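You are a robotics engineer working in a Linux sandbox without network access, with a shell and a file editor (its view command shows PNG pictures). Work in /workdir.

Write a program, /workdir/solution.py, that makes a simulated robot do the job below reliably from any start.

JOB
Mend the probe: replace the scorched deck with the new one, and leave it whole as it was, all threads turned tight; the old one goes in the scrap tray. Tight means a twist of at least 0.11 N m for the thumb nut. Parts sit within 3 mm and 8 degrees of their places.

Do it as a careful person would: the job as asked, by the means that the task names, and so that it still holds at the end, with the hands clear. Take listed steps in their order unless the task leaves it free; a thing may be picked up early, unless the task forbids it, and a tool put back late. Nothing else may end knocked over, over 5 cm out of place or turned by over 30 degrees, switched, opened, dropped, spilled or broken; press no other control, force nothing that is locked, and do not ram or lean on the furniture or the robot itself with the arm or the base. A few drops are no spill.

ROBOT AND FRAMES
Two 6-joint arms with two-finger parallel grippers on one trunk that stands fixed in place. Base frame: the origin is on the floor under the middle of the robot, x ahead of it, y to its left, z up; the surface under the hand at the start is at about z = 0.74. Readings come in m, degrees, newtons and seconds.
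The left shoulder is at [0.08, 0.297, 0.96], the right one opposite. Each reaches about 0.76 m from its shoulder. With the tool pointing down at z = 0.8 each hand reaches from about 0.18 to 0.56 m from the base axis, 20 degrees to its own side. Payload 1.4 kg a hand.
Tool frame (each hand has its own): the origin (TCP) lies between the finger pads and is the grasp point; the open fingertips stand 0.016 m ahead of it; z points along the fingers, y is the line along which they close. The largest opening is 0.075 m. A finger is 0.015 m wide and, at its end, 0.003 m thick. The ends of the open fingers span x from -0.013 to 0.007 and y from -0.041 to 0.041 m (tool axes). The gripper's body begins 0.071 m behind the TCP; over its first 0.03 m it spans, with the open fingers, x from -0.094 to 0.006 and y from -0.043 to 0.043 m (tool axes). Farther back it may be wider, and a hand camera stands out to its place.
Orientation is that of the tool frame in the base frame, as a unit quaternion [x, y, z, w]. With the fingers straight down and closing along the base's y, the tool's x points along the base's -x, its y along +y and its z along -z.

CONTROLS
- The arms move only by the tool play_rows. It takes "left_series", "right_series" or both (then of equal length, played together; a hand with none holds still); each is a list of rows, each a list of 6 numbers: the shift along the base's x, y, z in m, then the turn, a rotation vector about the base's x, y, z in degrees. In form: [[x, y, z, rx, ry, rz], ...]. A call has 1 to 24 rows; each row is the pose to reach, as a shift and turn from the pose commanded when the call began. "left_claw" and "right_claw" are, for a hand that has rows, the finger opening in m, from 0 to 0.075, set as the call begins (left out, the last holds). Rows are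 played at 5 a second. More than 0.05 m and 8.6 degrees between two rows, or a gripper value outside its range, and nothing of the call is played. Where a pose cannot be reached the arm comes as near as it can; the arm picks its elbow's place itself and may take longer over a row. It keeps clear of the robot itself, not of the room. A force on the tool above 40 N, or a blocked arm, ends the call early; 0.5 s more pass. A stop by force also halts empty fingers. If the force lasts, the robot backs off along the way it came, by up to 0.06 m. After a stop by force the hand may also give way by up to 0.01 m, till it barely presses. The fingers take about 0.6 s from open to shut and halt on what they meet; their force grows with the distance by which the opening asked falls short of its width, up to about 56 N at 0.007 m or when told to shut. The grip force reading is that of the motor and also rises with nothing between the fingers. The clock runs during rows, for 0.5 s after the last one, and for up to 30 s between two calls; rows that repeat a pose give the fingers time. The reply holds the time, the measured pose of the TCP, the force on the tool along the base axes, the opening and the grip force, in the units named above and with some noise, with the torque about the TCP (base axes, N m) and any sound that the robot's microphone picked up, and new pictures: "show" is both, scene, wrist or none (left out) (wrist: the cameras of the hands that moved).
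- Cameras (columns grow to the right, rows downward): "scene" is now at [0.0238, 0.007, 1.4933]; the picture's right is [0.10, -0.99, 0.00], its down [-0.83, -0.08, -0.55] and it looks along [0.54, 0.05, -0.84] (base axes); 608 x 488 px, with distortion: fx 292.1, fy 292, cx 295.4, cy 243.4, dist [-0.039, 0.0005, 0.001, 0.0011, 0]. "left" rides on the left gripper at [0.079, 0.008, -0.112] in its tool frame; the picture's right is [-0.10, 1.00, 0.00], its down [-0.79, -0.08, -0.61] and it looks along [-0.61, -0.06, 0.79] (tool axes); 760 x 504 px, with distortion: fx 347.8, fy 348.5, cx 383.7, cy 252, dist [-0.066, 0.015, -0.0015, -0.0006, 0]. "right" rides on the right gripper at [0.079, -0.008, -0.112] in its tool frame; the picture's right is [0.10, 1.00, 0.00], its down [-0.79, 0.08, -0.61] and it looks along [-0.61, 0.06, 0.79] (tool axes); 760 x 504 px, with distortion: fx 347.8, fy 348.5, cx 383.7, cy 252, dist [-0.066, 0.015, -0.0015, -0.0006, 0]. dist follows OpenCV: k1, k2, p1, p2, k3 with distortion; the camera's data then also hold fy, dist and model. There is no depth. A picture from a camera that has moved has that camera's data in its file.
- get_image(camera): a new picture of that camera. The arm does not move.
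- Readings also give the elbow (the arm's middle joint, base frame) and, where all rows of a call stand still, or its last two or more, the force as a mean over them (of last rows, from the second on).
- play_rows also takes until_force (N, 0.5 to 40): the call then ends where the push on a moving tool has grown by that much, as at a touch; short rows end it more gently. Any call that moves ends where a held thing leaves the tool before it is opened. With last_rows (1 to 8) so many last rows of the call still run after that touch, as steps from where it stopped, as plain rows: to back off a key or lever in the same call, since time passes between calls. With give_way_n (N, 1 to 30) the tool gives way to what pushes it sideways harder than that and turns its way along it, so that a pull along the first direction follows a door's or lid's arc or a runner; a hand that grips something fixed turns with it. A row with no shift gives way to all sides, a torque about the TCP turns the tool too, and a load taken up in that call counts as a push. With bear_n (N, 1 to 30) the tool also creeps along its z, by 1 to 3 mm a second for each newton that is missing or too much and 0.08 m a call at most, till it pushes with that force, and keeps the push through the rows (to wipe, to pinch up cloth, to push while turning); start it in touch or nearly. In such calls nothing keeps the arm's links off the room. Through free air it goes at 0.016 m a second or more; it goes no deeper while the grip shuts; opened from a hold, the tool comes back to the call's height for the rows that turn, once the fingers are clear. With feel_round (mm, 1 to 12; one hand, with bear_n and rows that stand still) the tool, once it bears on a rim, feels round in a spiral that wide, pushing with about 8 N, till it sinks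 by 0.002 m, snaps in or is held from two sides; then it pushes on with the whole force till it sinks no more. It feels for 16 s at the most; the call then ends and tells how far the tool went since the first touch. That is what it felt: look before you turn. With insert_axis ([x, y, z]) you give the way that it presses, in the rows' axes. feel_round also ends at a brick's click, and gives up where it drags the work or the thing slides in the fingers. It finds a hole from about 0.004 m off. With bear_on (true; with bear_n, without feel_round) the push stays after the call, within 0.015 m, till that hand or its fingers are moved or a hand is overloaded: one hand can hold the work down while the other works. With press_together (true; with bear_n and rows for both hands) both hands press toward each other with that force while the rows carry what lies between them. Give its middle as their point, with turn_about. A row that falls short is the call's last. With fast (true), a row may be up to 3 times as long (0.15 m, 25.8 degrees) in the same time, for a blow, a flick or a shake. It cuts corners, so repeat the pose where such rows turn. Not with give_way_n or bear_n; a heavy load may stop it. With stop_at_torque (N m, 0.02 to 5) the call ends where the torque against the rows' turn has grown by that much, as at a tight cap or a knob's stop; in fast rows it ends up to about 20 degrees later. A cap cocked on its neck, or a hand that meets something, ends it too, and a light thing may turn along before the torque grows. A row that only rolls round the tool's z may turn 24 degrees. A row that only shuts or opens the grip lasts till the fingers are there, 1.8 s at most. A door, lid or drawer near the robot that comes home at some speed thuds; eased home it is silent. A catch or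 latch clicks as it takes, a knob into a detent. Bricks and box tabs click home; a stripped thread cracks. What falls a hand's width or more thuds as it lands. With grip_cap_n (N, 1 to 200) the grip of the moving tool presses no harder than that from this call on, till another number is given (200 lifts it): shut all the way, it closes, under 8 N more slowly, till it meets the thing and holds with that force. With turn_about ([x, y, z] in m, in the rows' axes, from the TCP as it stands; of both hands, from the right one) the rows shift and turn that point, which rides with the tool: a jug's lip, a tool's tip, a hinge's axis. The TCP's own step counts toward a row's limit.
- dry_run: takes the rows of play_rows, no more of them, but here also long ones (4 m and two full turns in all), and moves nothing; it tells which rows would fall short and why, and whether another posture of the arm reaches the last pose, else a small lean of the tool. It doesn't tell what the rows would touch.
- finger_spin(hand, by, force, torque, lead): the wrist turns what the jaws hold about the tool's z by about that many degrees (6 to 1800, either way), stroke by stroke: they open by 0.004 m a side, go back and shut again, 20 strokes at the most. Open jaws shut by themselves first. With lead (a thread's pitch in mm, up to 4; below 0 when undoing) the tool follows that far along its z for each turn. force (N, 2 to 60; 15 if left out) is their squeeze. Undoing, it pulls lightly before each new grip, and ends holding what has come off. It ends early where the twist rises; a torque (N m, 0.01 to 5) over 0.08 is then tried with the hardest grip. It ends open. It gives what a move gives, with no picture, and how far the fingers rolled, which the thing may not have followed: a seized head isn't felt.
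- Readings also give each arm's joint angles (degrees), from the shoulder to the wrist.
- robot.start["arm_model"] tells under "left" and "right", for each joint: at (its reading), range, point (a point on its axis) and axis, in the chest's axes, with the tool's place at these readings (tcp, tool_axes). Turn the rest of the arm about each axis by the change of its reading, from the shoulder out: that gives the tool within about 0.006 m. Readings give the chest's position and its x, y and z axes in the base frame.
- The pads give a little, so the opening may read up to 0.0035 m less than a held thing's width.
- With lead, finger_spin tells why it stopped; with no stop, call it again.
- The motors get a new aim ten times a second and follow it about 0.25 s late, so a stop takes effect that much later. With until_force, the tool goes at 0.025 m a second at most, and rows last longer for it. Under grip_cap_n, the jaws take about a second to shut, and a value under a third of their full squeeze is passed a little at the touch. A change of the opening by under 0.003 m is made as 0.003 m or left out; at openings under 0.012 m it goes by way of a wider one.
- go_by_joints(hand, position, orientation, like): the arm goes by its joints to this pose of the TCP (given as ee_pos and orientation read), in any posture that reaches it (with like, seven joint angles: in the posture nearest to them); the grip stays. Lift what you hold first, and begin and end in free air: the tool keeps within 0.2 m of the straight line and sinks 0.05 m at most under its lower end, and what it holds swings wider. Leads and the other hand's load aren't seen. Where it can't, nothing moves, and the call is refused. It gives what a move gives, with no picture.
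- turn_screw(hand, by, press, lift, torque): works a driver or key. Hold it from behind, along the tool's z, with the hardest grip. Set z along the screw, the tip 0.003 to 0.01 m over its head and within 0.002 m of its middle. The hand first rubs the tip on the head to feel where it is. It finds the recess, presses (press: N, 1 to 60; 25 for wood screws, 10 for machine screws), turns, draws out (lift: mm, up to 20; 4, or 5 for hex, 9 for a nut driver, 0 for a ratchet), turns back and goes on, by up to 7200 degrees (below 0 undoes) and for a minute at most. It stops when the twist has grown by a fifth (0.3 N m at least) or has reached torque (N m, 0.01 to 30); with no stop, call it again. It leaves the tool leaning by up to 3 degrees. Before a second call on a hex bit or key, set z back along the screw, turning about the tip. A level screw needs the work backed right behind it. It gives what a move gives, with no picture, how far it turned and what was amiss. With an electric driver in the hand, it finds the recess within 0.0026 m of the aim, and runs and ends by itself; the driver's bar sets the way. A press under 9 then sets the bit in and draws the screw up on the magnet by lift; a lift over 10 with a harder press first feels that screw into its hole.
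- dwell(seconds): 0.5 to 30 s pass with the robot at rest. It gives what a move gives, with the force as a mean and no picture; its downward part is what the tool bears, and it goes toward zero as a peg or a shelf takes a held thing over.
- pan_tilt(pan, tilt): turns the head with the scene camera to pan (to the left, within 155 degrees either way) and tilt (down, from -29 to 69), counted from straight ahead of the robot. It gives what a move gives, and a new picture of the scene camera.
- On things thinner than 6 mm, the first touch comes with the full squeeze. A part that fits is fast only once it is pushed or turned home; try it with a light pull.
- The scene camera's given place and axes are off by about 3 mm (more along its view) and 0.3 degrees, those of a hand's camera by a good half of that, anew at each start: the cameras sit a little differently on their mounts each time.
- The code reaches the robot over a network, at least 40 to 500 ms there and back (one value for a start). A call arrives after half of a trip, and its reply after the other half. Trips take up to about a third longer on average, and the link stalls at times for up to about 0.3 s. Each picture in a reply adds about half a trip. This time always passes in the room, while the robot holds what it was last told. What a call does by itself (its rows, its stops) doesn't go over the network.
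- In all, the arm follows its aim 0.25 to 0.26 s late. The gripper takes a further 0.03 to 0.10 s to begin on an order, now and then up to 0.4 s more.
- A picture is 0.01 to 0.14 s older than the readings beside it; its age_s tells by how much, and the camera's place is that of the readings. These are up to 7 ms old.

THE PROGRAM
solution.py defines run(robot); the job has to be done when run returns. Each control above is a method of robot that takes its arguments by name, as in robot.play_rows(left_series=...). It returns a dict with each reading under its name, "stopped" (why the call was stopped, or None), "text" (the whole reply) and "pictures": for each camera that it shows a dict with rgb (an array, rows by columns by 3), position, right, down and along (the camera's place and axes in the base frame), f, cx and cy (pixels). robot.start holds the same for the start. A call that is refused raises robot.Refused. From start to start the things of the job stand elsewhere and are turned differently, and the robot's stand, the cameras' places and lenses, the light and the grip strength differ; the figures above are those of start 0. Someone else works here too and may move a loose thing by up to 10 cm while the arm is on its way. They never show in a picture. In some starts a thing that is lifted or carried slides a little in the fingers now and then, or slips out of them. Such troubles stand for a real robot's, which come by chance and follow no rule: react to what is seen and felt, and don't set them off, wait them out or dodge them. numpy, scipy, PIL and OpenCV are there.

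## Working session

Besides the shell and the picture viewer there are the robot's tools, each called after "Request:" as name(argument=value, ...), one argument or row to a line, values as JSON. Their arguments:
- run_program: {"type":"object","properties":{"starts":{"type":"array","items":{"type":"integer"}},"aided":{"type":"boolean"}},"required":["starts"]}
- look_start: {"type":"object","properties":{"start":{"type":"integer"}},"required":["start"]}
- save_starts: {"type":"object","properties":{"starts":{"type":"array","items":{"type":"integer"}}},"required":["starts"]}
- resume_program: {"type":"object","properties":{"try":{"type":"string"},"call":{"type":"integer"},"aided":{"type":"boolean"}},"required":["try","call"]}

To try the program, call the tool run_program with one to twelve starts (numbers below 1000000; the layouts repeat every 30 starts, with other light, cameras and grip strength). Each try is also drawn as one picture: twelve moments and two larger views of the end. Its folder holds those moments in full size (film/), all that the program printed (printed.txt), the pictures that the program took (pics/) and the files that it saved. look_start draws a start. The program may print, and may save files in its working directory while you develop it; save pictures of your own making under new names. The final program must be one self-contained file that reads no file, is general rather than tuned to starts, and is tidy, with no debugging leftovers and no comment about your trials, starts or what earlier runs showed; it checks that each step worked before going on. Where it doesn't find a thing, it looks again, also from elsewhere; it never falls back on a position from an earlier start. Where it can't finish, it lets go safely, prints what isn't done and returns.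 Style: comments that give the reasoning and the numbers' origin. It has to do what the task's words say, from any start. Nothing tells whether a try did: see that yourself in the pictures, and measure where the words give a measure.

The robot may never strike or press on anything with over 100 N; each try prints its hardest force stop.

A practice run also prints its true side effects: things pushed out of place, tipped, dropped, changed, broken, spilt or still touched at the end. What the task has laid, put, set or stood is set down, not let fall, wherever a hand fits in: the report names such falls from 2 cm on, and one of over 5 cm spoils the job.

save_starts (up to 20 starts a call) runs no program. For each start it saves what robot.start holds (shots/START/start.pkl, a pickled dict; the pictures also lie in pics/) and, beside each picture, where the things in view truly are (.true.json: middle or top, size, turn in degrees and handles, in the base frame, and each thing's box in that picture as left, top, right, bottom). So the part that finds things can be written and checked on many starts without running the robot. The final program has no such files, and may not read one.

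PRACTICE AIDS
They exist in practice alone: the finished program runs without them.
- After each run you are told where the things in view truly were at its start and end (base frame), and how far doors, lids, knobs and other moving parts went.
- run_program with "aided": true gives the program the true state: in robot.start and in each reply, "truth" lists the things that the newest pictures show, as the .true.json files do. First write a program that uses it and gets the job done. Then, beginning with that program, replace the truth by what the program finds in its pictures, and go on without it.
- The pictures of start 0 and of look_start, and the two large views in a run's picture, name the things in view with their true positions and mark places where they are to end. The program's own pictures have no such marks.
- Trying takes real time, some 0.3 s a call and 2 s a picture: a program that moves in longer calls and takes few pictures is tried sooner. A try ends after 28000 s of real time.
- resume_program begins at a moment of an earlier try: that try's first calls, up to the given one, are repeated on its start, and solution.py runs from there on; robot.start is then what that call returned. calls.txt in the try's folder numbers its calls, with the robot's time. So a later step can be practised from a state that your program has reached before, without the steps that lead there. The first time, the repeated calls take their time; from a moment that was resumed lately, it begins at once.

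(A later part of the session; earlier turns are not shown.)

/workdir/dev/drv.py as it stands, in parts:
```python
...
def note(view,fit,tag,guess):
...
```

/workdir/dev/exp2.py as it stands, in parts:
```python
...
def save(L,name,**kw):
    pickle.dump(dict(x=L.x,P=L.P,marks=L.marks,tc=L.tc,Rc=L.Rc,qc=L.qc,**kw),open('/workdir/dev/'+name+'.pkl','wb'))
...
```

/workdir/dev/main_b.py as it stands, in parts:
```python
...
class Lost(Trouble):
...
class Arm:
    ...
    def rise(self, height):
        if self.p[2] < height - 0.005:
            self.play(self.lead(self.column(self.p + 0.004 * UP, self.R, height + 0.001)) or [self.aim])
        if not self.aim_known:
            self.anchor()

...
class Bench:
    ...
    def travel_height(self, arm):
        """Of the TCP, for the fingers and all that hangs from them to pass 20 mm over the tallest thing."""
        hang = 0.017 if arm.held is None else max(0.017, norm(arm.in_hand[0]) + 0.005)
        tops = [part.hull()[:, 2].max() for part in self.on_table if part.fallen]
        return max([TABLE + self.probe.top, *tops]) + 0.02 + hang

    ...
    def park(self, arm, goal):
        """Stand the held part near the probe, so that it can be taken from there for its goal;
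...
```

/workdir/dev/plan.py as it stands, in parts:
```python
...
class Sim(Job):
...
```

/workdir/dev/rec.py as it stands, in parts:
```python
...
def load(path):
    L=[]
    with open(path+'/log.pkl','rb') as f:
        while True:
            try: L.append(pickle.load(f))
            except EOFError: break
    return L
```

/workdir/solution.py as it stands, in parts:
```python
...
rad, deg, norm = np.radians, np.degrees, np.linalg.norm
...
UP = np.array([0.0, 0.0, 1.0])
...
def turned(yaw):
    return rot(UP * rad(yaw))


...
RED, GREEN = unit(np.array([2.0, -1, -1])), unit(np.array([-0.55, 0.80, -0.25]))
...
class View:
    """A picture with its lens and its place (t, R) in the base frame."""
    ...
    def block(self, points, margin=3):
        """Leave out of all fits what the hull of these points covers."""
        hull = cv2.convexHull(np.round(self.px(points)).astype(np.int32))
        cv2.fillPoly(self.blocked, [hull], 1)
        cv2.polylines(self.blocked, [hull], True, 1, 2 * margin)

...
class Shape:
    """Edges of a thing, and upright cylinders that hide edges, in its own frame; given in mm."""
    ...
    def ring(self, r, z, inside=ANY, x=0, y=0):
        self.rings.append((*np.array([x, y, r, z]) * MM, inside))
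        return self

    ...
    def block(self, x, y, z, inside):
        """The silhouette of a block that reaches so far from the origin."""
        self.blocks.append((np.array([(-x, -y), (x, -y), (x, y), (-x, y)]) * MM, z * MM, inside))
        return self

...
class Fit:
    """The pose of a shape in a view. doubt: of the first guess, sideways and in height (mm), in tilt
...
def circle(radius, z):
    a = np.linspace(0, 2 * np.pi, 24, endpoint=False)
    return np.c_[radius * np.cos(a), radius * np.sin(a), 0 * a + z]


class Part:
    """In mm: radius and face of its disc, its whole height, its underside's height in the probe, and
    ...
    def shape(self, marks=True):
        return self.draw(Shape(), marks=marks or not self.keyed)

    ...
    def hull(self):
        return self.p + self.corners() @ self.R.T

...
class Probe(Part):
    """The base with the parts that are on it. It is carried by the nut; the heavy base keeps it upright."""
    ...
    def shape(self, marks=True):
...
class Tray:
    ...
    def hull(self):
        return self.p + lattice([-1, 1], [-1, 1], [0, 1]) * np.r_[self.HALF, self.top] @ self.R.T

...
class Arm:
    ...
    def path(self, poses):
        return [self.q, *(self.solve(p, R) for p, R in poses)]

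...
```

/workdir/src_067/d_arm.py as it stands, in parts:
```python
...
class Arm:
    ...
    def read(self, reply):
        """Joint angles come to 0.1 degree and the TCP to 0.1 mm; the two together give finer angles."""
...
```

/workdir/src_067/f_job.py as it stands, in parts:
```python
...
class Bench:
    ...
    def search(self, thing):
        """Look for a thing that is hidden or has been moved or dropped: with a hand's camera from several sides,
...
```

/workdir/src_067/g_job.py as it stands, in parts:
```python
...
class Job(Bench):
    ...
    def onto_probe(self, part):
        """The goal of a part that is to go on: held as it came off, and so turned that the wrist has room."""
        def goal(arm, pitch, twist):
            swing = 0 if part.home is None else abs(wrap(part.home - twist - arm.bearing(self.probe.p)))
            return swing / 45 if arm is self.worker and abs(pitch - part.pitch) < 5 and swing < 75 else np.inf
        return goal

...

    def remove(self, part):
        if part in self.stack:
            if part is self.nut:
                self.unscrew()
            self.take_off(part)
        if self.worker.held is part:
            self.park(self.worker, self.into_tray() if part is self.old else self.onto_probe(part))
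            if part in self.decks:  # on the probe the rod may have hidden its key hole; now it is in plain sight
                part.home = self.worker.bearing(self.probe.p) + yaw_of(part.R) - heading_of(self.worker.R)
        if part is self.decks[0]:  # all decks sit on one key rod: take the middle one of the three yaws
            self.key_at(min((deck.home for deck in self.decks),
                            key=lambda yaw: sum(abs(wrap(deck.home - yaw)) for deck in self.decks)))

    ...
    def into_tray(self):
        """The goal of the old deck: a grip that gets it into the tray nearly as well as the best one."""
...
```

View /workdir/runs/067_start2094/film.png

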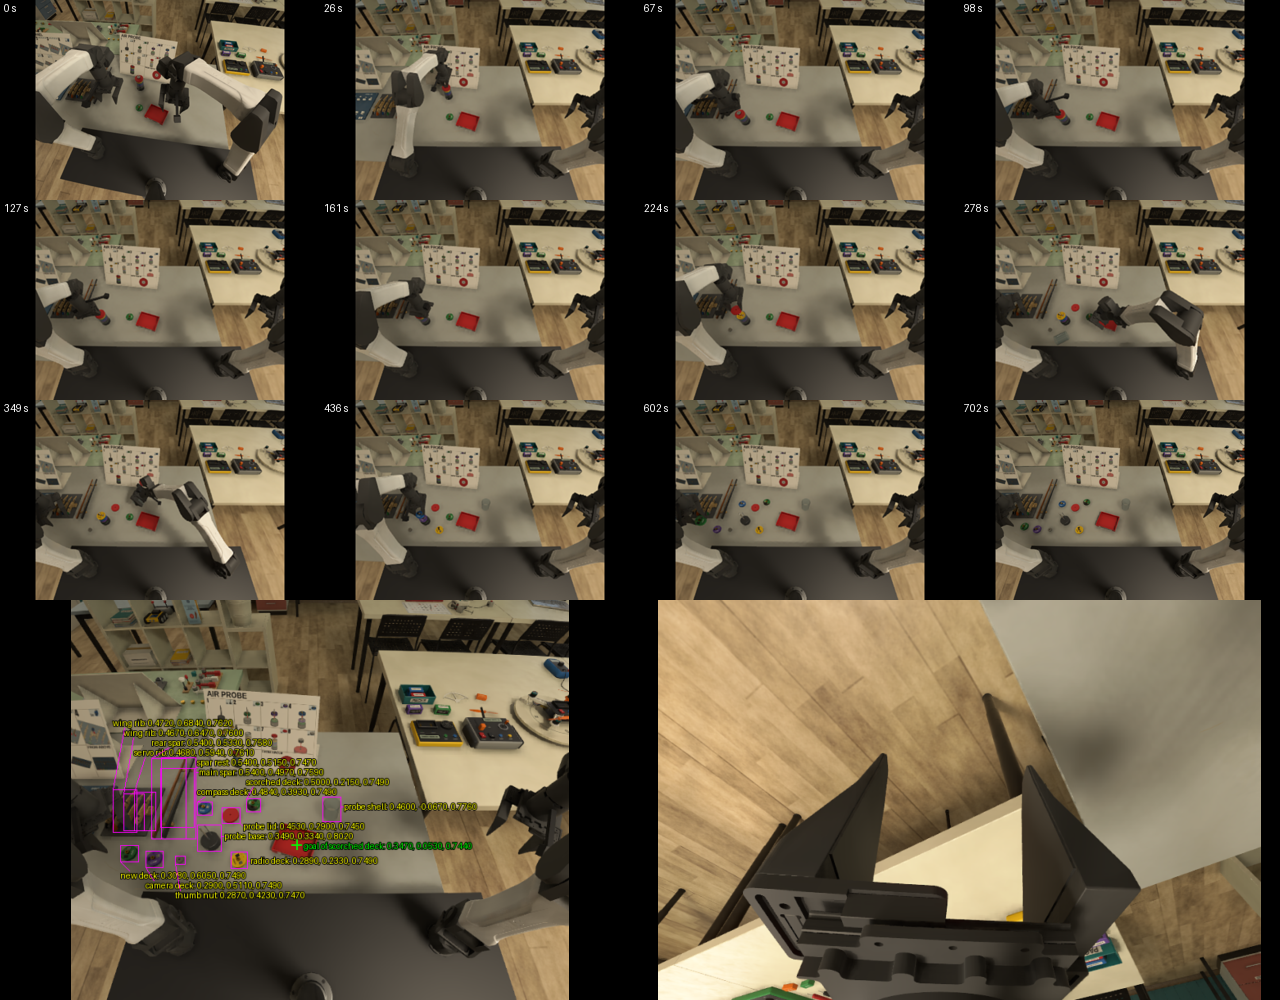

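```bash
cd /workdir; python3 - <<'E'
from PIL import Image, ImageDraw
import json
ns=['268_left','270_left','274_left','280_left','283_left','287_right']
o=Image.new('RGB',(760*2,504*3))
for k,n in enumerate(ns):
    im=Image.open(f'runs/067_start2094/pics/{n}.png').convert('RGB')
    ImageDraw.Draw(im).text((5,5),n,fill=(255,0,0))
    o.paste(im,((k%2)*760,(k//2)*504)); d=json.load(open(f'runs/067_start2094/pics/{n}.json'));print(n,d['position'],d['along'])
o.save('/tmp/w.png')
E
sed -n 251,330p solution.py; sed -n 499,521p solution.py; sed -n 1005,1074p solution.py
```

```text
268_left [0.3226, 0.3867, 1.014] [0.1863, -0.4103, -0.8927]
270_left [0.3229, 0.388, 1.0067] [0.1865, -0.4093, -0.8932]
274_left [0.3234, 0.3846, 1.0076] [0.1902, -0.4083, -0.8928]
280_left [0.3226, 0.3873, 1.009] [0.1856, -0.408, -0.8939]
283_left [0.3241, 0.3859, 1.015] [0.1883, -0.4076, -0.8935]
287_right [0.2172, 0.0237, 0.9936] [0.2747, 0.8361, -0.4748]
class Edges:
    """Edge strength along the normals of a drawn outline, and how the outline moves with its pose."""

    def __init__(self, view, shape, p, R, span):
        points, tangents, inside = shape.outline((view.t - p) @ R, 2.5 * norm(view.t - p) / view.K[0, 0])
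        arms = points @ R.T
        uv = view.px(p + arms)
        keep = view.sees(uv)
        self.count, self.share, self.information = int(keep.sum()), keep.mean(), np.zeros((6, 6))
        if self.count < 12:
            return
        arms, uv, inside = arms[keep], uv[keep], inside[keep]
        along = unit(view.px(p + arms + 1e-4 * tangents[keep] @ R.T) - uv)
        normal = np.c_[-along[:, 1], along[:, 0]]
        shift = np.stack([((view.px(p + arms + 1e-5 * e) - uv) * normal).sum(1) / 1e-5 for e in np.eye(3)], 1)
        self.J = np.c_[shift, np.cross(arms, shift)]
        self.uv, self.normal = uv, normal
        steps = np.arange(-span - 2, span + 2.01, 0.5)
        profile = sum(view.sample(uv[:, None] + normal[:, None] * steps[:, None] + along[:, None] * k)
                      for k in (-1, 0, 1)) / 3
        slope = 2 * gaussian_filter1d(profile, 1.6, axis=1, order=1)[:, 4:-4]
        signed = np.maximum(-(slope * inside[:, None]).sum(2), 0)
        self.steps = steps[4:-4]
        self.strength = e = np.where(inside.any(1)[:, None], signed, norm(slope, axis=2))
        self.crest = np.pad((e[:, 1:-1] >= e[:, :-2]) & (e[:, 1:-1] > e[:, 2:]), ((0, 0), (1, 1)))

    def refine(self, x, prior, weight, widths):
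        """Robust least squares to the nearest crests; widths (px) narrow from round to round."""
        e, rows = self.strength, np.arange(self.count)
        for width in widths:
            near = np.exp(-0.5 * ((self.steps - (self.J @ x)[:, None]) / (1.2 * width)) ** 2)
            k = np.clip((np.sqrt(e) * near * self.crest).argmax(1), 1, len(self.steps) - 2)
            a, b, c = e[rows, k - 1], e[rows, k], e[rows, k + 1]
            offset = self.steps[k] + 0.5 * np.clip(0.5 * (a - c) / np.minimum(a - 2 * b + c, -1e-6), -1, 1)
            b = b * self.crest[rows, k]
            w = b * b / (b * b + 16) / (1 + ((offset - self.J @ x) / width) ** 2) ** 2
            self.information = self.J.T @ (self.J * w[:, None])
            x = np.linalg.solve(self.information + weight, self.J.T @ (w * offset) + weight @ prior)
        # Grain gives slopes of up to about 2.5 grey levels a pixel.
        self.met = (np.abs(offset - self.J @ x) < 0.8) & (b > 2.5)
        return x

    def consensus(self, prior, weight):
        """The pose that most edges agree on, from many random sets of six crests."""
        e = self.strength
        chance = (e * e / (e * e + 36) * self.crest).ravel() ** 2 + 1e-9
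        drawn = np.random.default_rng(0).choice(e.size, (1500, 6), p=chance / chance.sum())
        point, step = np.divmod(drawn, len(self.steps))
        Jt = self.J[point].transpose(0, 2, 1)
        poses = np.linalg.solve(Jt @ self.J[point] + weight,
                                Jt @ self.steps[step][..., None] + (weight @ prior)[:, None])[..., 0]

        def score(xs):
            k = np.round((xs @ self.J.T - self.steps[0]) * 2).astype(int)
            hit = e[np.arange(self.count), np.clip(k, 0, len(self.steps) - 1)] * (k >= 0) * (k < len(self.steps))
            return (hit * hit / (hit * hit + 25)).sum(1) - ((xs - prior) @ weight * (xs - prior)).sum(1)

        best = np.vstack([poses[np.argsort(-score(poses))[:12]], np.zeros(6)])
        best = np.array([self.refine(x, prior, weight, (2, 1.2, 0.8)) for x in best])
        return best[score(best).argmax()]


class Fit:
    """The pose of a shape in a view. doubt: of the first guess, sideways and in height (mm), in tilt
    and in yaw (degrees). good: the share of the outline in sight that meets an edge."""

    def __init__(self, view, shape, p, R, doubt, spans=(10, 4)):
        side, height, tilt, yaw = doubt
        weight = np.diag(np.r_[np.array([side, side, height]) * MM, rad([tilt, tilt, yaw])] ** -2.0)
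        self.p, self.R, self.good = p, R, 0.0
        for span in (*spans, 0, 0):
            self.edges = edges = Edges(view, shape, self.p, self.R, max(span, 3))
            if edges.count < 12 or edges.share < 0.2:
                return
            prior = np.r_[p - self.p, rotvec(R @ self.R.T)]
            x = edges.consensus(prior, weight) if span else edges.refine(np.zeros(6), prior, weight, (1, 0.7, 0.5))
            self.p, self.R = self.p + x[:3], rot(x[3:]) @ self.R
        self.good = edges.met.mean()


    def merit(self, view, fit):
        """How sure a fit is, by its outline, its colour and the end that faces the camera."""
        facing = unit(view.t - fit.p) @ fit.R[:, 2]

        def colours(*radii, z=self.face * (facing > 0)):
            return view.sample(view.px(fit.p + np.vstack([circle(r * MM, z) for r in radii]) @ fit.R.T))

        if self.fallen and self.hue is not None and view.likeness(colours(20, z=self.face / 2), self.hue).mean() < 0.2:
            return fit.good - 0.3  # then only a very good outline will do, as under soot
        if abs(facing) < 0.3:
            return fit.good + 0.1 * (self.name == "nut")
        if self.name == "nut":
            # Where its rim hardly shows, its hole is plainly darker than its face. Its underside has all the
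            # edges of its top and the collar's too, so it wins a tie.
            hole = min(np.median(colours(1)) / np.median(colours(5)), 1)
            return fit.good + 0.25 - 0.4 * hole + 0.1 * (facing < 0)
        if self.keyed and self.fallen:  # hub, chips and lettering take up a third of its top; its underside is plain
            face = colours(5, 8, 11, 14)
            usual = np.median(face, axis=0)
            plain = np.mean(norm(face - usual, axis=1) > 0.25 * norm(usual)) < 0.12
            return fit.good - 0.5 * (plain == (facing > 0))
        return fit.good

        return abs(self.opening - width + 0.001) < 0.003  # the pads give by about a millimetre

    def view(self, reply):
        view = View(reply["pictures"][self.side])
        view.R, view.t = self.R @ self.eye_R, self.p + self.R @ self.eye_t
        for sign in (1, -1):
            finger = np.vstack([FINGER, MM * np.array([(7, 30, -62), (7, 2, -62), (-70, 2, -60)])])
            corners = self.p + ((finger + [0, self.opening / 2, 0]) * [1, sign, 1]) @ self.R.T
            view.block(corners[1:7])
            view.block(corners[[0, 1, 6, 7, 8, 9]])
        view.blocked[345:] = 1  # from this row on the gripper's body fills the picture
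        return view

    def find_own_camera(self, view):
        """The camera sits up to a few mm from where it is said to; the fingers' outline shows where."""
        shape = Shape()
        for sign in (1, -1):
            corners = (FINGER + [0, self.opening / 2, 0]) * [1, sign, 1] / MM
            for a, b in zip(corners, corners[1:]):
                shape.line(*(a, b)[::sign], DARK)
        fit = Fit(view, shape, self.p, self.R, (3, 3, 0.01, 0.01), (16, 5))
        if fit.good > 0.6:
            self.eye_t = self.eye_t - self.R.T @ (fit.p - self.p)

    def errors(self, p):
        """How errors of the six joints shift and tilt what the camera sees at p."""
        return np.vstack([self.J[:3] + np.cross(self.J[3:].T, p - self.p).T, self.J[3:5]])

    def doubt(self, p):
        """Of height (mm) and tilt (degrees) seen at p: twice what the filter doubts, and a little more."""
        H = self.errors(p) @ self.error_terms(self.q)
        spread = 2 * np.sqrt(np.diag(H @ self.P[:9, :9] @ H.T))
        return 2 + spread[2] / MM, 0.7 + deg(spread[3:].max())

    def learn(self, view, fit, thing, height=0.0):
        """The fit is of a thing that stands upright, so high over the table, and has not moved since
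        it became the watched one. Correct the model by it, and the view and the fit to match."""
        if thing is not self.watched:
            self.watched, self.x[9:] = thing, fit.p[:2]
            self.P[9:], self.P[:, 9:] = 0, 0
            self.P[9, 9] = self.P[10, 10] = 0.02 ** 2
        moves = self.errors(fit.p)
        H = np.c_[moves @ self.error_terms(self.q) + np.eye(5, 3) @ self.shift_terms, -np.eye(5, 2)]
        miss = np.r_[at(self.x[9:], height) - fit.p, np.cross(fit.R[:, 2], UP)[:2]]
        # Noise: the fit's (neighbouring edge points err alike, hence the 9), backlash, and the model's.
        noise = (np.linalg.inv(fit.edges.information / 9 + np.diag([0.05 ** -2] * 3 + [0.3 ** -2] * 3))[:5, :5]
                 + moves @ np.diag(rad([0.1, 0.07, 0.05, 0.06, 0.1, 0.12]) ** 2) @ moves.T
                 + np.diag(np.r_[0.3 * MM, 0.3 * MM, 0.8 * MM, rad([0.1, 0.1])] ** 2))
        S = H @ self.P @ H.T + noise
        if miss @ np.linalg.solve(S, miss) > 30:  # five standard deviations: it has moved or does not stand upright
            self.watched = None
            return
        gain = self.P @ H.T @ np.linalg.inv(S)
        self.x, self.P = self.x + gain @ miss, self.P - gain @ S @ gain.T
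        self.shoulder = (self.points[0] + self.shift_terms @ self.x[:9])[:2]
        p, R = self.p, self.R
        self.p, self.R, self.J = self.true_pose(self.q)
        for posed, place in ((view, "t"), (fit, "p")):
            setattr(posed, place, self.p + self.R @ R.T @ (getattr(posed, place) - p))
            posed.R = self.R @ R.T @ posed.R


# ---------------------------------------------------------------------------------------------
# Choosing grips and places. Costs are in rough units of "one drawback": 90 degrees of swing of
# the hand from straight out, 20 degrees of pitch, or 0.2 m more to travel.
# ---------------------------------------------------------------------------------------------

SWINGS = (0, 20, -20, 45, -45, 70, -70, 95, -95)
STEEPEST = np.array([-32, 49])  # pitched any more, the hand's body or its camera would meet the table
PITCHES = (-20, 0, 15, 27, 37, 44, 49)
```

View /tmp/w.png

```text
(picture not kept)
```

```bash
cd /workdir; sed -n 1795,1812p solution.py; cat > /tmp/p.py <<'E'
import sys,json;sys.path.insert(0,'/workdir')
import numpy as np,cv2
from PIL import Image
import solution as S
from solution import *
np.set_printoptions(precision=1,suppress=True)
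def pic(n,run='067_start2094'):
    d=json.load(open(f'/workdir/runs/{run}/pics/{n}.json'));d['rgb']=np.array(Image.open(f'/workdir/runs/{run}/pics/{n}.png').convert('RGB'));return View(d)
def on(v,uv,z):
    r=v.R@np.r_[(np.array(uv)-v.K[:2,2])/v.K[0,0],1];return v.t+r*(z-v.t[2])/r[2]
new=Part("new deck", GREEN, 25, 10, 18, 30, 2, 30, pitch=-12)
pr=Probe([],new,new,new);pr.stack=[];pr.lid=pr.shell=None
tiles=[]
for n in (268,270,274,280,283,289,296,303,309,316):
    v=pic(f'{n}_left')
    r=v.R@np.r_[(np.array([385,220])-v.K[:2,2])/v.K[0,0],1];p=v.t+r*0.142-.01*UP
    f=Fit(v,new.shape(marks=False),p,np.eye(3),(6,6,8,8),(22,10,4));new.p,new.R=f.p,f.R
    v.block(new.hull());v.blocked[345:]=1
    m=np.zeros(v.blocked.shape,np.uint8);cv2.fillPoly(m,[np.array([(315,200),(335,215),(335,400),(180,370)]),np.array([(445,192),(440,210),(460,380),(600,380)])],1);v.blocked[m>0]=1
    p0=on(v,(386,160),f.p[2]-(0.114 if n in(268,289,296,303,309,316) else .10))-.03*UP
    best=max((Fit(v,pr.shape(),p0+[dx,dy,0],np.eye(3),(3,6,.3,1)) for dx in(-.004,0,.004) for dy in (-.004,0,.004)),key=lambda f:f.good)
    out=[]
    for d in (0,.003,.006,.009):
        fs=[Fit(v,pr.shape(),best.p+turned(a)@[d,0,0],np.eye(3),(3,1.5,.3,1)) for a in range(0,360,90)]
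        out.append(' '.join('%.2f/%.0f'%(f.good,norm(f.p-best.p)*1e3) for f in fs))
    print(n,'deck %.2f'%f.good,'base good %.2f share %.2f n %d'%(best.good,best.edges.share,best.edges.count),(best.p-f.p)*1e3,'|',' | '.join(out))
    im=cv2.resize(np.clip((np.array(Image.open(f'/workdir/runs/067_start2094/pics/{n}_left.png').convert('RGB'))[100:200,325:450]/255)**.7*300,0,255).astype(np.uint8),None,fx=3,fy=3,interpolation=cv2.INTER_CUBIC)
    if best.edges.count>=12:
        for q,mt in zip(best.edges.uv,getattr(best.edges,'met',[0]*999)): cv2.circle(im,tuple(np.round((q-[325,100]+.5)*3).astype(int).tolist()),1,(0,255,255) if mt else (255,0,255),-1)
    tiles.append(im)
Image.fromarray(np.vstack([np.hstack(tiles[:4]),np.hstack(tiles[4:8])])).save('/tmp/w.png')
E
timeout 100 python3 /tmp/p.py
```

```text
    def slide(self, height, heading, step=0.005, look=False):
        """Move the held part along the rod; returns by how much it stays above that height."""
        arm = self.worker
        p, R = arm.holding(at(self.probe.p, height), heading)
        view = arm.go(p, R, step=step, look=look)
        if look:
            self.see_held(arm, view)
            if self.see_probe(view) > 0.003:
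                raise Trouble(f"the probe comes up with the {arm.held.name}")
        return arm.p[2] - p[2]

    def wiggle(self, heading):
        """Circle round the rod, barely bearing down, so that a rim that has caught on a deck slips off it."""
        arm = self.worker
        p, R = arm.holding(at(self.probe.p), heading)
        middle = np.r_[p[:2], arm.p[2] - 0.001]
        arm.play(arm.lead(arm.path((middle + turned(yaw) @ [0.002, 0, 0], R) for yaw in range(0, 361, 60))))

268 deck 0.92 base good 0.58 share 0.57 n 83 [  -0.1   -2.6 -140.9] | 0.55/0 0.55/0 0.55/0 0.55/0 | 0.55/0 0.58/0 0.58/0 0.55/0 | 0.59/0 0.54/5 0.57/0 0.53/0 | 0.55/0 0.41/5 0.43/3 0.57/0
270 deck 0.90 base good 0.61 share 0.54 n 82 [   0.4   -3.5 -132.5] | 0.61/0 0.61/0 0.61/0 0.61/0 | 0.61/0 0.60/0 0.61/0 0.62/0 | 0.62/0 0.53/5 0.61/0 0.63/0 | 0.36/4 0.49/5 0.61/0 0.60/0
274 deck 0.89 base good 0.49 share 0.58 n 87 [  -1.     1.3 -128.4] | 0.47/0 0.47/0 0.47/0 0.47/0 | 0.46/0 0.45/0 0.48/0 0.47/0 | 0.44/0 0.53/3 0.45/0 0.47/0 | 0.49/3 0.45/3 0.48/1 0.56/3
280 deck 0.91 base good 0.66 share 0.55 n 82 [   0.8   -2.7 -134.1] | 0.66/0 0.66/0 0.66/0 0.66/0 | 0.66/0 0.66/0 0.68/0 0.67/0 | 0.66/0 0.57/4 0.66/0 0.68/0 | 0.55/2 0.56/5 0.66/0 0.68/0
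283 deck 0.90 base good 0.51 share 0.58 n 88 [  -1.     1.8 -125.5] | 0.48/0 0.48/0 0.48/0 0.48/0 | 0.51/2 0.48/1 0.48/0 0.45/0 | 0.41/0 0.52/2 0.49/0 0.44/0 | 0.50/1 0.48/3 0.41/2 0.48/4
289 deck 0.87 base good 0.39 share 0.72 n 96 [  -8.3    8.  -145.1] | 0.44/2 0.44/2 0.44/2 0.44/2 | 0.40/0 0.43/3 0.41/2 0.41/2 | 0.36/0 0.43/3 0.40/3 0.38/2 | 0.35/1 0.43/3 0.39/3 0.26/2
296 deck 0.91 base good 0.40 share 0.70 n 94 [  -6.4    8.  -146.8] | 0.35/2 0.35/2 0.35/2 0.35/2 | 0.37/2 0.37/2 0.41/2 0.35/2 | 0.40/0 0.38/2 0.37/2 0.37/2 | 0.38/0 0.35/2 0.34/2 0.40/0
303 deck 0.86 base good 0.38 share 0.73 n 97 [  -9.2   10.7 -144.6] | 0.43/0 0.43/0 0.43/0 0.43/0 | 0.43/0 0.42/0 0.44/0 0.40/0 | 0.40/0 0.42/0 0.44/0 0.41/0 | 0.44/0 0.42/1 0.37/0 0.29/1
309 deck 0.86 base good 0.53 share 0.68 n 87 [  -5.4   11.6 -143.1] | 0.41/1 0.41/1 0.41/1 0.41/1 | 0.53/0 0.43/4 0.41/4 0.34/2 | 0.54/0 0.45/4 0.41/4 0.45/0 | 0.53/0 0.43/4 0.38/5 0.29/3
316 deck 0.86 base good 0.51 share 0.64 n 73 [ -10.1   11.1 -144.2] | 0.50/0 0.50/0 0.50/0 0.50/0 | 0.49/0 0.49/0 0.46/0 0.48/0 | 0.39/1 0.46/0 0.46/0 0.47/0 | 0.42/5 0.39/0 0.36/2 0.47/0
```

View /tmp/w.png

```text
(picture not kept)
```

```bash
cd /workdir; grep -n "def see_probe" -A10 src/g_job.py; grep -n "def recover" -A26 src/g_job.py; python3 - <<'E'
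import glob,re
import numpy as np
fs=sorted(glob.glob('runs/0[3-6]*/log.txt'));print(len(fs))
shown=0;G=[]
for f in fs:
    t=open(f).read()
    m=re.search(r'STEP put on the new deck(.*?)STEP put on the camera',t,re.S)
    if not m: continue
    ls=[l for l in m.group(1).split('\n') if 'probe' in l]
    if shown<1: print('\n'.join(l[:200] for l in ls[:5]));shown+=1
    g=[float(x) for l in ls for x in re.findall(r'good ([0-9.]+)',l)]
    if g: G.append((round(min(g),2),round(float(np.median(g)),2),len(g)))
print(len(G),sorted(G))
E
```

```text
267:    def see_probe(self, view):
268-        """A close look past what the hand holds; returns how far the probe is off the table."""
269-        fit = Fit(view, self.probe.shape(), self.probe.p, np.eye(3), (3, 1.5, 0.3, 1))
270-        note(view, fit, "probe", self.probe.p)
271-        if fit.good < 0.4:
272-            raise Lost(self.probe)
273-        self.probe.p = at(fit.p)
274-        return fit.p[2] - TABLE
275-
276-    def slide(self, height, heading, step=0.005, look=False):
277-        """Move the held part along the rod; returns by how much it stays above that height."""
496:    def recover(self, trouble):
497-        """Take stock after a step has failed: what has left the fingers, and where and how things lie now."""
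498-        lost = [trouble.thing] if isinstance(trouble, Lost) else []
499-        reply = self.robot.dwell(seconds=1)
500-        for arm in self.arms:
501-            arm.read(reply)
502-        if self.hands_together:
503-            self.part_hands()
504-        for arm in self.arms:
505-            part, arm.watched = arm.held, None
506-            if part is not None and arm.opening < part.width - 0.005:
507-                self.note_fall(arm)
508-                lost += [part] * (part in self.on_table)
509-            if arm.held is self.probe:
510-                p = arm.carried()[0]
511-                self.lower_probe(arm, self.spot if p[2] > TABLE + 0.03 else at(p))
512-            arm.rise(self.travel_height(arm))
513-        for thing in lost:
514-            self.search(self.probe if thing in self.stack else thing)
515-        for part in [*self.on_table, *(arm.held for arm in self.arms if arm.held is not None)]:
516-            if part is self.old and self.tray.contains(part):  # there it may lie as it likes
517-                part.fallen = False
518-            if part.fallen:
519-                self.stand_up(part)
520-
521-    def attempt(self, step, *arguments):
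522-        """Each step starts from the state that it finds, so it can simply be tried again."""
65
0 []
```

```bash
cd /workdir; f=$(ls runs/04[1-5]*/log.txt | head -1); grep -n "STEP" $f | head -30; sed -n '/STEP.*new deck$/,$p' $f | tail -n +1 | grep -A40 "put on the new" | cut -c1-170 | head -40; grep -n "def note" -A14 src/*.py dev/*.py | head -30
```

```text
1:[0 0] STEP 0 find the probe, the new deck and the tray wall 0
6:[6 11] STEP 1 choose a place to work wall 10
8:[6 11] STEP 2 bring the probe near wall 12
21:[23 40] STEP 3 measure the arm's errors wall 62
27:[27 53] STEP 4 look over the table wall 74
28:[30 61] STEP 5 lay the new deck ready wall 80
29:[30 61] STEP 6 take off the nut wall 80
82:[70 172] STEP 7 take off the lid wall 262
99:[86 196] STEP 8 take off the shell wall 291
123:[103 223] STEP 9 take off the radio deck wall 324
147:[117 246] STEP 10 take off the compass deck wall 351
171:[132 271] STEP 11 take off the camera deck wall 383
198:[149 300] STEP 12 take off the scorched deck wall 417
222:[164 329] STEP 13 put on the new deck wall 456
276:[237 438] STEP 14 put on the camera deck wall 574
303:[259 470] STEP 15 put on the compass deck wall 607
326:[276 496] STEP 16 put on the radio deck wall 635
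348:[296 526] STEP 17 put on the shell wall 669
370:[319 560] STEP 18 put on the lid wall 711
386:[336 584] STEP 19 put on the nut wall 739
405:[357 613] STEP 20 screw the nut down wall 771
433:[377 678] STEP 21 tighten the nut wall 873
491:[444 788] STEP 22 put the scorched deck in the tray wall 1185
510:[455 813] STEP 23 put the probe back wall 1215
src/d_arm.py:112:    def note_grip(self, p, R):
src/d_arm.py-113-        self.in_hand = self.R.T @ (p - self.p), self.R.T @ R
src/d_arm.py-114-
src/d_arm.py-115-    def holding(self, p, heading, pitch=None):
src/d_arm.py-116-        """The tool's pose, at this heading, that holds its part upright at p; or, given the hand's pitch,
src/d_arm.py-117-        with its lowest corner on the table and its middle over p."""
src/d_arm.py-118-        if pitch is None:
src/d_arm.py-119-            R = turned(heading - heading_of(self.in_hand[1].T)) @ self.in_hand[1].T
src/d_arm.py-120-            return p - R @ self.in_hand[0], R
src/d_arm.py-121-        R = orient(heading, pitch)
src/d_arm.py-122-        corners = (self.in_hand[0] + self.held.corners() @ self.in_hand[1].T) @ R.T
src/d_arm.py-123-        return p - np.r_[corners.mean(0)[:2], corners[:, 2].min()], R
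src/d_arm.py-124-
src/d_arm.py-125-    def held_as(self):
src/d_arm.py-126-        """The pitch of the hand, and the part's yaw from its heading, when the held part is upright."""
--
src/g_job.py:484:    def note_fall(self, arm):
src/g_job.py-485-        """Work out where a part that has left the fingers is, or else where to start looking for it."""
src/g_job.py-486-        part = arm.held
src/g_job.py-487-        self.release(arm)
src/g_job.py-488-        part.R, part.fallen = turned(yaw_of(part.R)), part is not self.probe
src/g_job.py-489-        if part.fallen and self.fell_on_rod(arm, part):
src/g_job.py-490-            part.fallen = False
src/g_job.py-491-            self.stack.append(part)
src/g_job.py-492-        else:
src/g_job.py-493-            part.p = part.landed = at(part.p)
src/g_job.py-494-            self.on_table.append(part)
src/g_job.py-495-
src/g_job.py-496-    def recover(self, trouble):
src/g_job.py-497-        """Take stock after a step has failed: what has left the fingers, and where and how things lie now."""
```

```bash
cd /workdir; f=$(ls runs/04[1-5]*/log.txt | head -1); sed -n 250,275p $f | cut -c1-170; python3 - <<'E'
import glob,re
import numpy as np
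G=[]
for f in sorted(glob.glob('runs/0[3-6]*/log.txt')):
    m=re.search(r'STEP \d+ put on the new deck(.*?)STEP \d+ put on the camera',open(f).read(),re.S)
    if not m: continue
    g=[float(x) for l in m.group(1).split('\n') if re.search(r'#\d+ probe',l) for x in re.findall(r'good ([0-9.]+)',l)]
    if g: G.append((round(min(g),2),round(float(np.median(g)),2),len(g)))
print(len(G),sorted(G))
E
```

```text
[212 400]    shut new deck [ -0.65  -1.71 -21.79] 0.0295
[213 402] TROUBLE the fingers missed the new deck
[215 405] PICK new deck left 45 -12 [400.43 198.28 738.56] cost 6.6
[216 407]     #160 locate new deck [399.  197.4 740.3] d [-1.4 -0.9  1.8] tilt 0.3 yaw -0 good 0.93 share 1.00 | true err [-1. -2.  0.] yaw 44 tilt 0
[216 407]     #161 keyed new deck [399.  197.4 740.4] d [-1.5 -0.9  1.8] tilt 0.4 yaw 46 good 0.91 share 1.00 | true err [-1. -2.  0.] yaw 90 tilt 0
[217 408]     #162 locate new deck [399.  196.6 740. ] d [ 0.  -0.8 -0.3] tilt 0.4 yaw 46 good 0.94 share 1.00 | true err [-1. -2.  0.] yaw 90 tilt 0
[217 408]     #163 keyed new deck [399.  196.6 740.1] d [ 0.  -0.8 -0.3] tilt 0.6 yaw 46 good 0.93 share 1.00 | true err [-1. -2.  0.] yaw 90 tilt 0
[221 413]     #164 locate new deck [399.1 198.1 740.4] d [0.1 1.5 0.3] tilt 0.6 yaw 46 good 0.95 share 1.00 | true err [-1. -1.  0.] yaw 90 tilt 0
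[221 413]     #165 keyed new deck [399.1 198.1 740.5] d [0.1 1.5 0.4] tilt 0.8 yaw 46 good 0.92 share 1.00 | true err [-1. -1.  0.] yaw 90 tilt 0
[222 415]    shut new deck [ 0.32  1.18 -1.24] 0.0491
[222 415]     #166 held new deck [399.4 197.4 740.9] d [-0.1 -0.3  0.1] tilt 0.6 yaw 46 good 0.91 share 0.85 | true err [-2. -1.  1.] yaw 90 tilt 0
[222 415] ON new deck
[224 421]     #167 held new deck [346.3 346.6 883.7] d [-0.  -0.1 -0.4] tilt 0.6 yaw -39 good 0.88 share 0.85 | true err [-1.  2. -0.] yaw 90 tilt 1
[224 421]     #168 probe [345.8 350.8 739.6] d [ 0.3  1.7 -0.4] tilt 0.0 yaw 0 good 0.80 share 0.61 | true err [-1.  3. -0.] yaw 130 tilt 0
[228 426]     #169 held new deck [346.  350.3 867.6] d [-0.   0.1  0.1] tilt 0.9 yaw -39 good 0.88 share 0.86 | true err [-0.  0.  1.] yaw 91 tilt 1
[228 426]     #170 probe [346.2 349.9 740.1] d [ 0.4 -0.9  0.1] tilt 0.1 yaw 0 good 0.76 share 0.56 | true err [-1.  2.  0.] yaw 130 tilt 0
[228 426]    off [-0.2   0.41  3.59]
[229 428]    slide 117 [ 0.4  -0.01 -0.29] [ 0.1 -0.2  0.8]
[230 429]    slide 97 [ 0.06  0.01 -1.8 ] [ 2.7 -1.3  0.4]
[231 430]    slide 87 [ 0.05  0.01 -0.94] [-0.2 -0.4  0.7]
[232 431]    slide 71 [-0.13 -0.21 -0.93] [0.6 0.4 0.7]
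[233 432]    slide 57 [-0.26  0.17 -1.49] [-0.6 -0.9  0.6]
[234 433]    slide 42 [ 0.1  -0.37 -1.24] [ 0.2 -0.9  1.4]
[235 435]    slide 27 [0.14 0.11 1.96] [ 0.4 -0.6  3.4]
[237 438]     #171 locate new deck [345.1 349.8 772.3] d [-1.1 -0.2  3.3] tilt 0.8 yaw -40 good 0.74 share 1.00 | true err [-1.  1.  2.] yaw 90 tilt 0
[237 438]     #172 keyed new deck [345.2 349.8 772.5] d [-1.  -0.2  3.6] tilt 1.4 yaw -40 good 0.80 share 1.00 | true err [-1.  1.  3.] yaw 90 tilt 0
26 [(0.76, 0.78, 2), (0.79, 0.82, 2), (0.8, 0.82, 2), (0.83, 0.84, 7), (0.83, 0.86, 4), (0.85, 0.86, 2), (0.86, 0.86, 2), (0.86, 0.86, 2), (0.87, 0.88, 2), (0.87, 0.9, 3), (0.87, 0.91, 2), (0.88, 0.89, 2), (0.88, 0.89, 2), (0.88, 0.89, 2), (0.88, 0.89, 3), (0.88, 0.9, 3), (0.89, 0.89, 2), (0.89, 0.9, 2), (0.89, 0.91, 2), (0.9, 0.9, 3), (0.9, 0.91, 2), (0.9, 0.91, 4), (0.9, 0.92, 2), (0.91, 0.92, 2), (0.92, 0.93, 2), (0.92, 0.93, 2)]
```

```bash
cd /workdir; python3 - <<'E'
s=open('/tmp/p.py').read()
s=s.replace("for n in (268,270,274,280,283,289,296,303,309,316):","TOP=Shape().ring(29,30)\nfor n in (268,270,274,280,283,289,296,303):")
s=s.replace("p0=on(v,(386,160),f.p[2]-(0.114 if n in(268,289,296,303,309,316) else .10))-.03*UP","p0=on(v,(386,161) if n<285 else (352,158),f.p[2]-(0.114 if n in(268,289,296,303,309,316) else .104))-.03*UP")
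s=s.replace("Fit(v,pr.shape(),","Fit(v,TOP,")
open('/tmp/p2.py','w').write(s)
E
timeout 100 python3 /tmp/p2.py; sed -n 183,249p solution.py
```

```text
268 deck 0.92 base good 0.79 share 0.54 n 47 [  -0.2   -2.5 -140.1] | 0.74/0 0.74/0 0.74/0 0.74/0 | 0.74/0 0.77/0 0.77/0 0.81/1 | 0.79/0 0.81/0 0.77/0 0.83/0 | 0.78/2 0.40/7 0.77/0 0.82/1
270 deck 0.90 base good 0.85 share 0.52 n 46 [   0.4   -3.5 -133.5] | 0.84/0 0.84/0 0.84/0 0.84/0 | 0.84/0 0.82/0 0.84/0 0.84/0 | 0.84/0 0.82/0 0.84/0 0.89/0 | 0.84/2 0.60/5 0.84/0 0.73/1
274 deck 0.89 base good 0.83 share 0.52 n 47 [  -0.3   -2.1 -131. ] | 0.77/0 0.77/0 0.77/0 0.77/0 | 0.83/0 0.77/0 0.77/0 0.81/0 | 0.83/0 0.74/0 0.79/0 0.83/0 | 0.26/9 0.62/3 0.74/1 0.83/0
280 deck 0.91 base good 0.84 share 0.51 n 45 [   0.7   -2.6 -134.5] | 0.82/0 0.82/0 0.82/0 0.82/0 | 0.82/2 0.84/0 0.82/0 0.84/0 | 0.89/2 0.84/0 0.82/0 0.84/0 | 0.89/2 0.50/6 0.87/0 0.87/1
283 deck 0.90 base good 0.85 share 0.53 n 47 [  -1.1   -2.8 -135.6] | 0.85/0 0.85/0 0.85/0 0.85/0 | 0.81/0 0.83/0 0.85/0 0.83/0 | 0.79/0 0.81/0 0.85/0 0.85/0 | 0.77/0 0.49/6 0.77/0 0.83/0
289 deck 0.87 base good 0.83 share 0.62 n 53 [ -22.1  -10.9 -147.8] | 0.83/0 0.83/0 0.83/0 0.83/0 | 0.81/0 0.81/0 0.81/0 0.81/0 | 0.81/0 0.83/0 0.83/0 0.81/0 | 0.79/0 0.79/1 0.83/0 0.81/0
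296 deck 0.91 base good 0.90 share 0.59 n 50 [ -19.8  -11.  -147.3] | 0.90/0 0.90/0 0.90/0 0.90/0 | 0.84/0 0.90/0 0.90/0 0.86/0 | 0.86/0 0.88/0 0.88/0 0.86/0 | 0.86/0 0.90/0 0.88/0 0.88/1
303 deck 0.86 base good 0.87 share 0.61 n 52 [ -20.2   -8.9 -148.2] | 0.87/0 0.87/0 0.87/0 0.87/0 | 0.86/0 0.87/0 0.87/0 0.87/0 | 0.86/0 0.83/0 0.87/0 0.86/0 | 0.84/0 0.79/1 0.83/0 0.84/0
class Shape:
    """Edges of a thing, and upright cylinders that hide edges, in its own frame; given in mm."""

    def __init__(self):
        self.solids, self.rings, self.flanks, self.lines, self.blocks = [], [], [], [], []

    def solid(self, r, z0, z1, x=0, y=0):
        self.solids.append(np.array([x, y, r, z0, z1]) * MM)
        return self

    def ring(self, r, z, inside=ANY, x=0, y=0):
        self.rings.append((*np.array([x, y, r, z]) * MM, inside))
        return self

    def flank(self, r, z0, z1, inside=ANY, x=0, y=0):
        self.flanks.append((*np.array([x, y, r, z0, z1]) * MM, inside))
        return self

    def line(self, a, b, inside=ANY):
        self.lines.append((np.array(a) * MM, np.array(b) * MM, inside))
        return self

    def box(self, x0, x1, y0, y1, z, inside=ANY):
        corners = [(x0, y0, z), (x1, y0, z), (x1, y1, z), (x0, y1, z)]
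        for k in range(4):
            self.line(corners[k - 1], corners[k], inside)
        return self

    def block(self, x, y, z, inside):
        """The silhouette of a block that reaches so far from the origin."""
        self.blocks.append((np.array([(-x, -y), (x, -y), (x, y), (-x, y)]) * MM, z * MM, inside))
        return self

    def outline(self, eye, gap):
        """Points on the edges that an eye sees, about gap apart, their tangents and inside colours."""
        pieces = []
        for x, y, r, z, inside in self.rings:
            a = np.linspace(0, 2 * np.pi, max(12, int(2 * np.pi * r / gap)), endpoint=False)
            pieces.append((np.c_[x + r * np.cos(a), y + r * np.sin(a), 0 * a + z],
                           np.c_[-np.sin(a), np.cos(a), 0 * a] * np.sign(eye[2] - z), inside))
        lines = list(self.lines)
        for x, y, r, z0, z1, inside in self.flanks:
            dx, dy = eye[:2] - [x, y]
            if np.hypot(dx, dy) > 1.2 * r:
                for side in (1, -1):
                    a = np.arctan2(dy, dx) + side * np.arccos(r / np.hypot(dx, dy))
                    ends = [np.array([x + r * np.cos(a), y + r * np.sin(a), z]) for z in (z0, z1)]
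                    lines.append((*ends[::side], inside))
        for corners, z, inside in self.blocks:  # the foot of the sides that face the eye, the top of the others
            sides = [(a, b, z * ((eye[:2] - a) @ (a + b) < 0)) for a, b in zip(corners, np.roll(corners, -1, 0))]
            loop = np.array([(*corner, level) for a, b, level in sides for corner in (a, b)])
            lines += [(a, b, inside) for a, b in zip(loop, np.roll(loop, -1, 0)) if (a != b).any()]
        for a, b, inside in lines:
            n = max(2, int(norm(np.cross(b - a, unit(eye - a))) / gap))
            pieces.append((a + (np.arange(n)[:, None] + 0.5) / n * (b - a), np.tile(unit(b - a), (n, 1)), inside))
        points, tangents = (np.vstack([piece[k] for piece in pieces]) for k in (0, 1))
        inside = np.vstack([np.tile(piece[2], (len(piece[0]), 1)) for piece in pieces])
        ray, seen = eye - points, np.ones(len(points), bool)
        for x, y, r, z0, z1 in self.solids:  # shrunk by 0.2 mm, so that none hides its own edges
            o = points[:, :2] - [x, y]
            a, b = (ray[:, :2] ** 2).sum(1) + 1e-12, (o * ray[:, :2]).sum(1)
            root = np.sqrt(np.maximum(b * b - a * ((o * o).sum(1) - (r - 2e-4) ** 2), 0))
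            levels = np.sort((np.array([[z0 + 2e-4], [z1 - 2e-4]]) - points[:, 2]) / ray[:, 2], axis=0)
            enter = np.maximum(np.maximum((-b - root) / a, levels[0]), 0)
            seen &= enter >= np.minimum((-b + root) / a, levels[1])
        return points[seen], tangents[seen], inside[seen]
```

View /tmp/w.png

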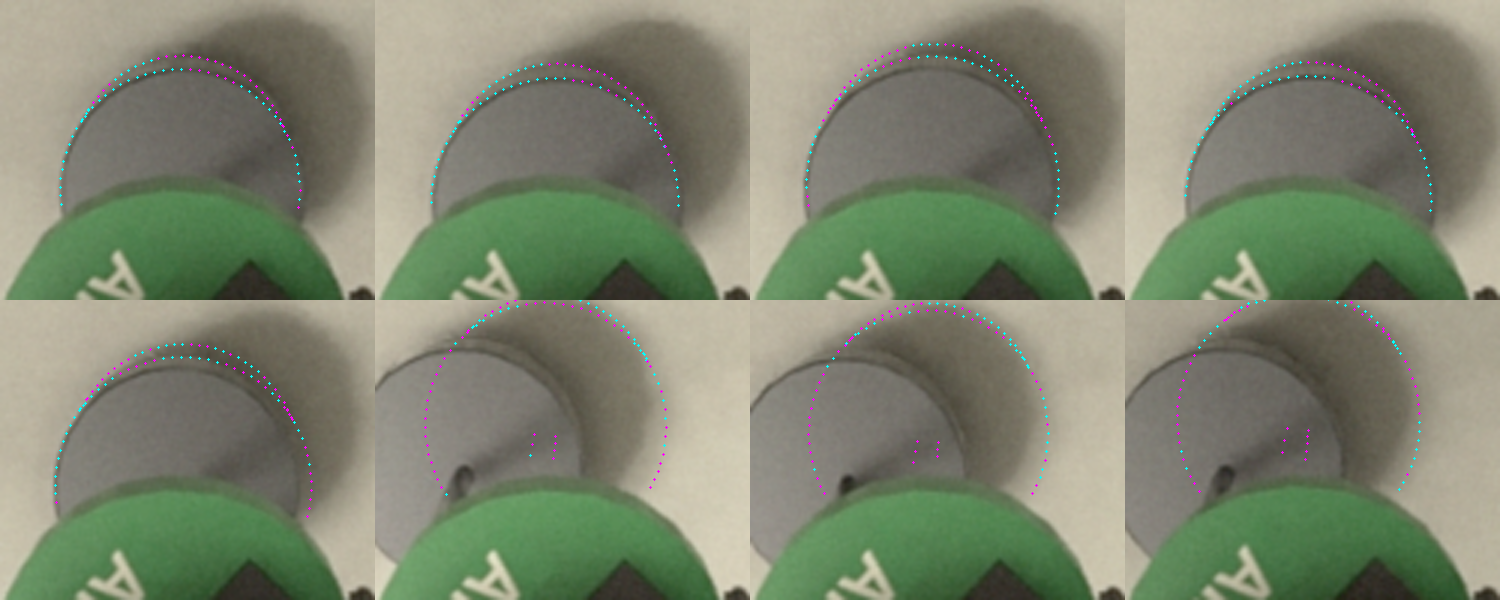

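```bash
cd /workdir; python3 - <<'E'
p='src/g_job.py';s=open(p).read()
def rep(a,b):
    global s
    assert s.count(a)==1,a
    s=s.replace(a,b)
rep('''        fit = Fit(view, self.probe.shape(), self.probe.p, np.eye(3), (3, 1.5, 0.3, 1))
        note(view, fit, "probe", self.probe.p)
''','''        guess = self.probe.p, np.eye(3), (3, 1.5, 0.3, 1)
        fit = Fit(view, self.probe.shape(), *guess)
        if fit.good < 0.7 and not self.stack:  # the grey base's foot can merge with its shadow: go by its top rim
            fit = max(fit, Fit(view, Shape().ring(29, 30), *guess), key=lambda fit: fit.good)
        note(view, fit, "probe", self.probe.p)
''')
rep('''    def remove(self, part):
''','''    def put_aside(self, part):
        self.park(self.worker, self.into_tray() if part is self.old else self.onto_probe(part))

    def remove(self, part):
''')
rep('''            self.park(self.worker, self.into_tray() if part is self.old else self.onto_probe(part))
            if part in self.decks:''','''            self.put_aside(part)
            if part in self.decks:''')
rep('''            arm.rise(self.travel_height(arm))
        for thing in lost:
''','''            arm.rise(self.travel_height(arm))
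        if self.probe in lost and self.worker.held is not None and not self.worker.held.fallen:
            self.put_aside(self.worker.held)  # the worker must look itself: the two arms may disagree by 20 mm
        for thing in lost:
''')
open(p,'w').write(s)
E
diff -r src src_067; grep -n "def lower_probe" -A8 src/g_job.py; cat src/*.py > dev/main_b.py; cat > /tmp/lost.py <<'E'
import sys;sys.path.insert(0,'/workdir/dev')
from clear import *
def see_probe(s,view):
    if s.rng.random()<.1: s.events.append('lost with '+s.worker.held.name);raise Lost(s.probe)
    return 0.
Sim.see_probe=see_probe
_s=Sim.search
def search(s,th):
    if th is s.probe: assert s.worker.held is None
    _s(s,th)
Sim.search=search
if __name__=='__main__':
    import multiprocessing as mp
    with mp.Pool(2) as P:
        for seed,res,n,tr,ev,tight,t in P.map(one,[(k,'same') for k in (24,6,11,16)],1): print(seed,res,n,[e for e in ev if e[0]!='gap'],tight,min(e[1] for e in ev if e[0]=='gap'))
E
MAIN=main_b timeout 120 python3 /tmp/lost.py; python3 dev/release.py; cat > /tmp/p3.py <<'E'
exec(open('/tmp/p.py').read().split('tiles=[]')[0])
class J: probe=pr;stack=[]
for n in (270,274,283):
    v=pic(f'{n}_left');r=v.R@np.r_[(np.array([385,220])-v.K[:2,2])/v.K[0,0],1]
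    f=Fit(v,new.shape(marks=False),v.t+r*0.142-.01*UP,np.eye(3),(6,6,8,8),(22,10,4));new.p,new.R=f.p,f.R;v.block(new.hull())
    pr.p=on(v,(386,161),f.p[2]-.104)-.03*UP;Job.see_probe(J,v);print(n,(pr.p-f.p)[:2]*1e3)
E
python3 /tmp/p3.py
```

```text
diff -r src/g_job.py src_067/g_job.py
269,272c269
<         guess = self.probe.p, np.eye(3), (3, 1.5, 0.3, 1)
<         fit = Fit(view, self.probe.shape(), *guess)
<         if fit.good < 0.7 and not self.stack:  # the grey base's foot can merge with its shadow: go by its top rim
<             fit = max(fit, Fit(view, Shape().ring(29, 30), *guess), key=lambda fit: fit.good)
---
>         fit = Fit(view, self.probe.shape(), self.probe.p, np.eye(3), (3, 1.5, 0.3, 1))
393,395d389
<     def put_aside(self, part):
<         self.park(self.worker, self.into_tray() if part is self.old else self.onto_probe(part))
< 
402c396
<             self.put_aside(part)
---
>             self.park(self.worker, self.into_tray() if part is self.old else self.onto_probe(part))
519,520d512
<         if self.probe in lost and self.worker.held is not None and not self.worker.held.fallen:
<             self.put_aside(self.worker.held)  # the worker must look itself: the two arms may disagree by 20 mm
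251:    def lower_probe(self, arm, p):
252-        """Bring the held probe over p at the height that it has, and stand it there."""
253-        self.rest(arm.other)
254-        heading = heading_of(arm.R) + arm.bearing(p) - arm.bearing(arm.p)
255-        arm.go(*arm.holding(np.r_[p[:2], arm.carried()[0][2]], heading))
256-        self.see_held(arm, arm.go(*arm.holding(p + 0.012 * UP, heading), step=0.015, look=True))
257-        self.set_down(arm, p, heading)
258-
259-    def tighten(self):
24 ok 22 ['lost with radio deck', 'lost with compass deck', 'lost with scorched deck', 'lost with new deck', 'lost with new deck', 'lost with radio deck', 'lost with lid'] [] 14
6 ok 19 [] [] 39
11 ok 18 ['lost with lid', 'lost with radio deck'] [] 81
16 ok 21 ['lost with nut', 'lost with lid', 'lost with shell', 'lost with radio deck', 'lost with scorched deck', 'lost with compass deck', 'lost with lid'] [] 39
2095 lines; longest 119
270 [ 0.4 -3.5]
274 [-0.4 -2.3]
283 [-0.8 -2.6]
```

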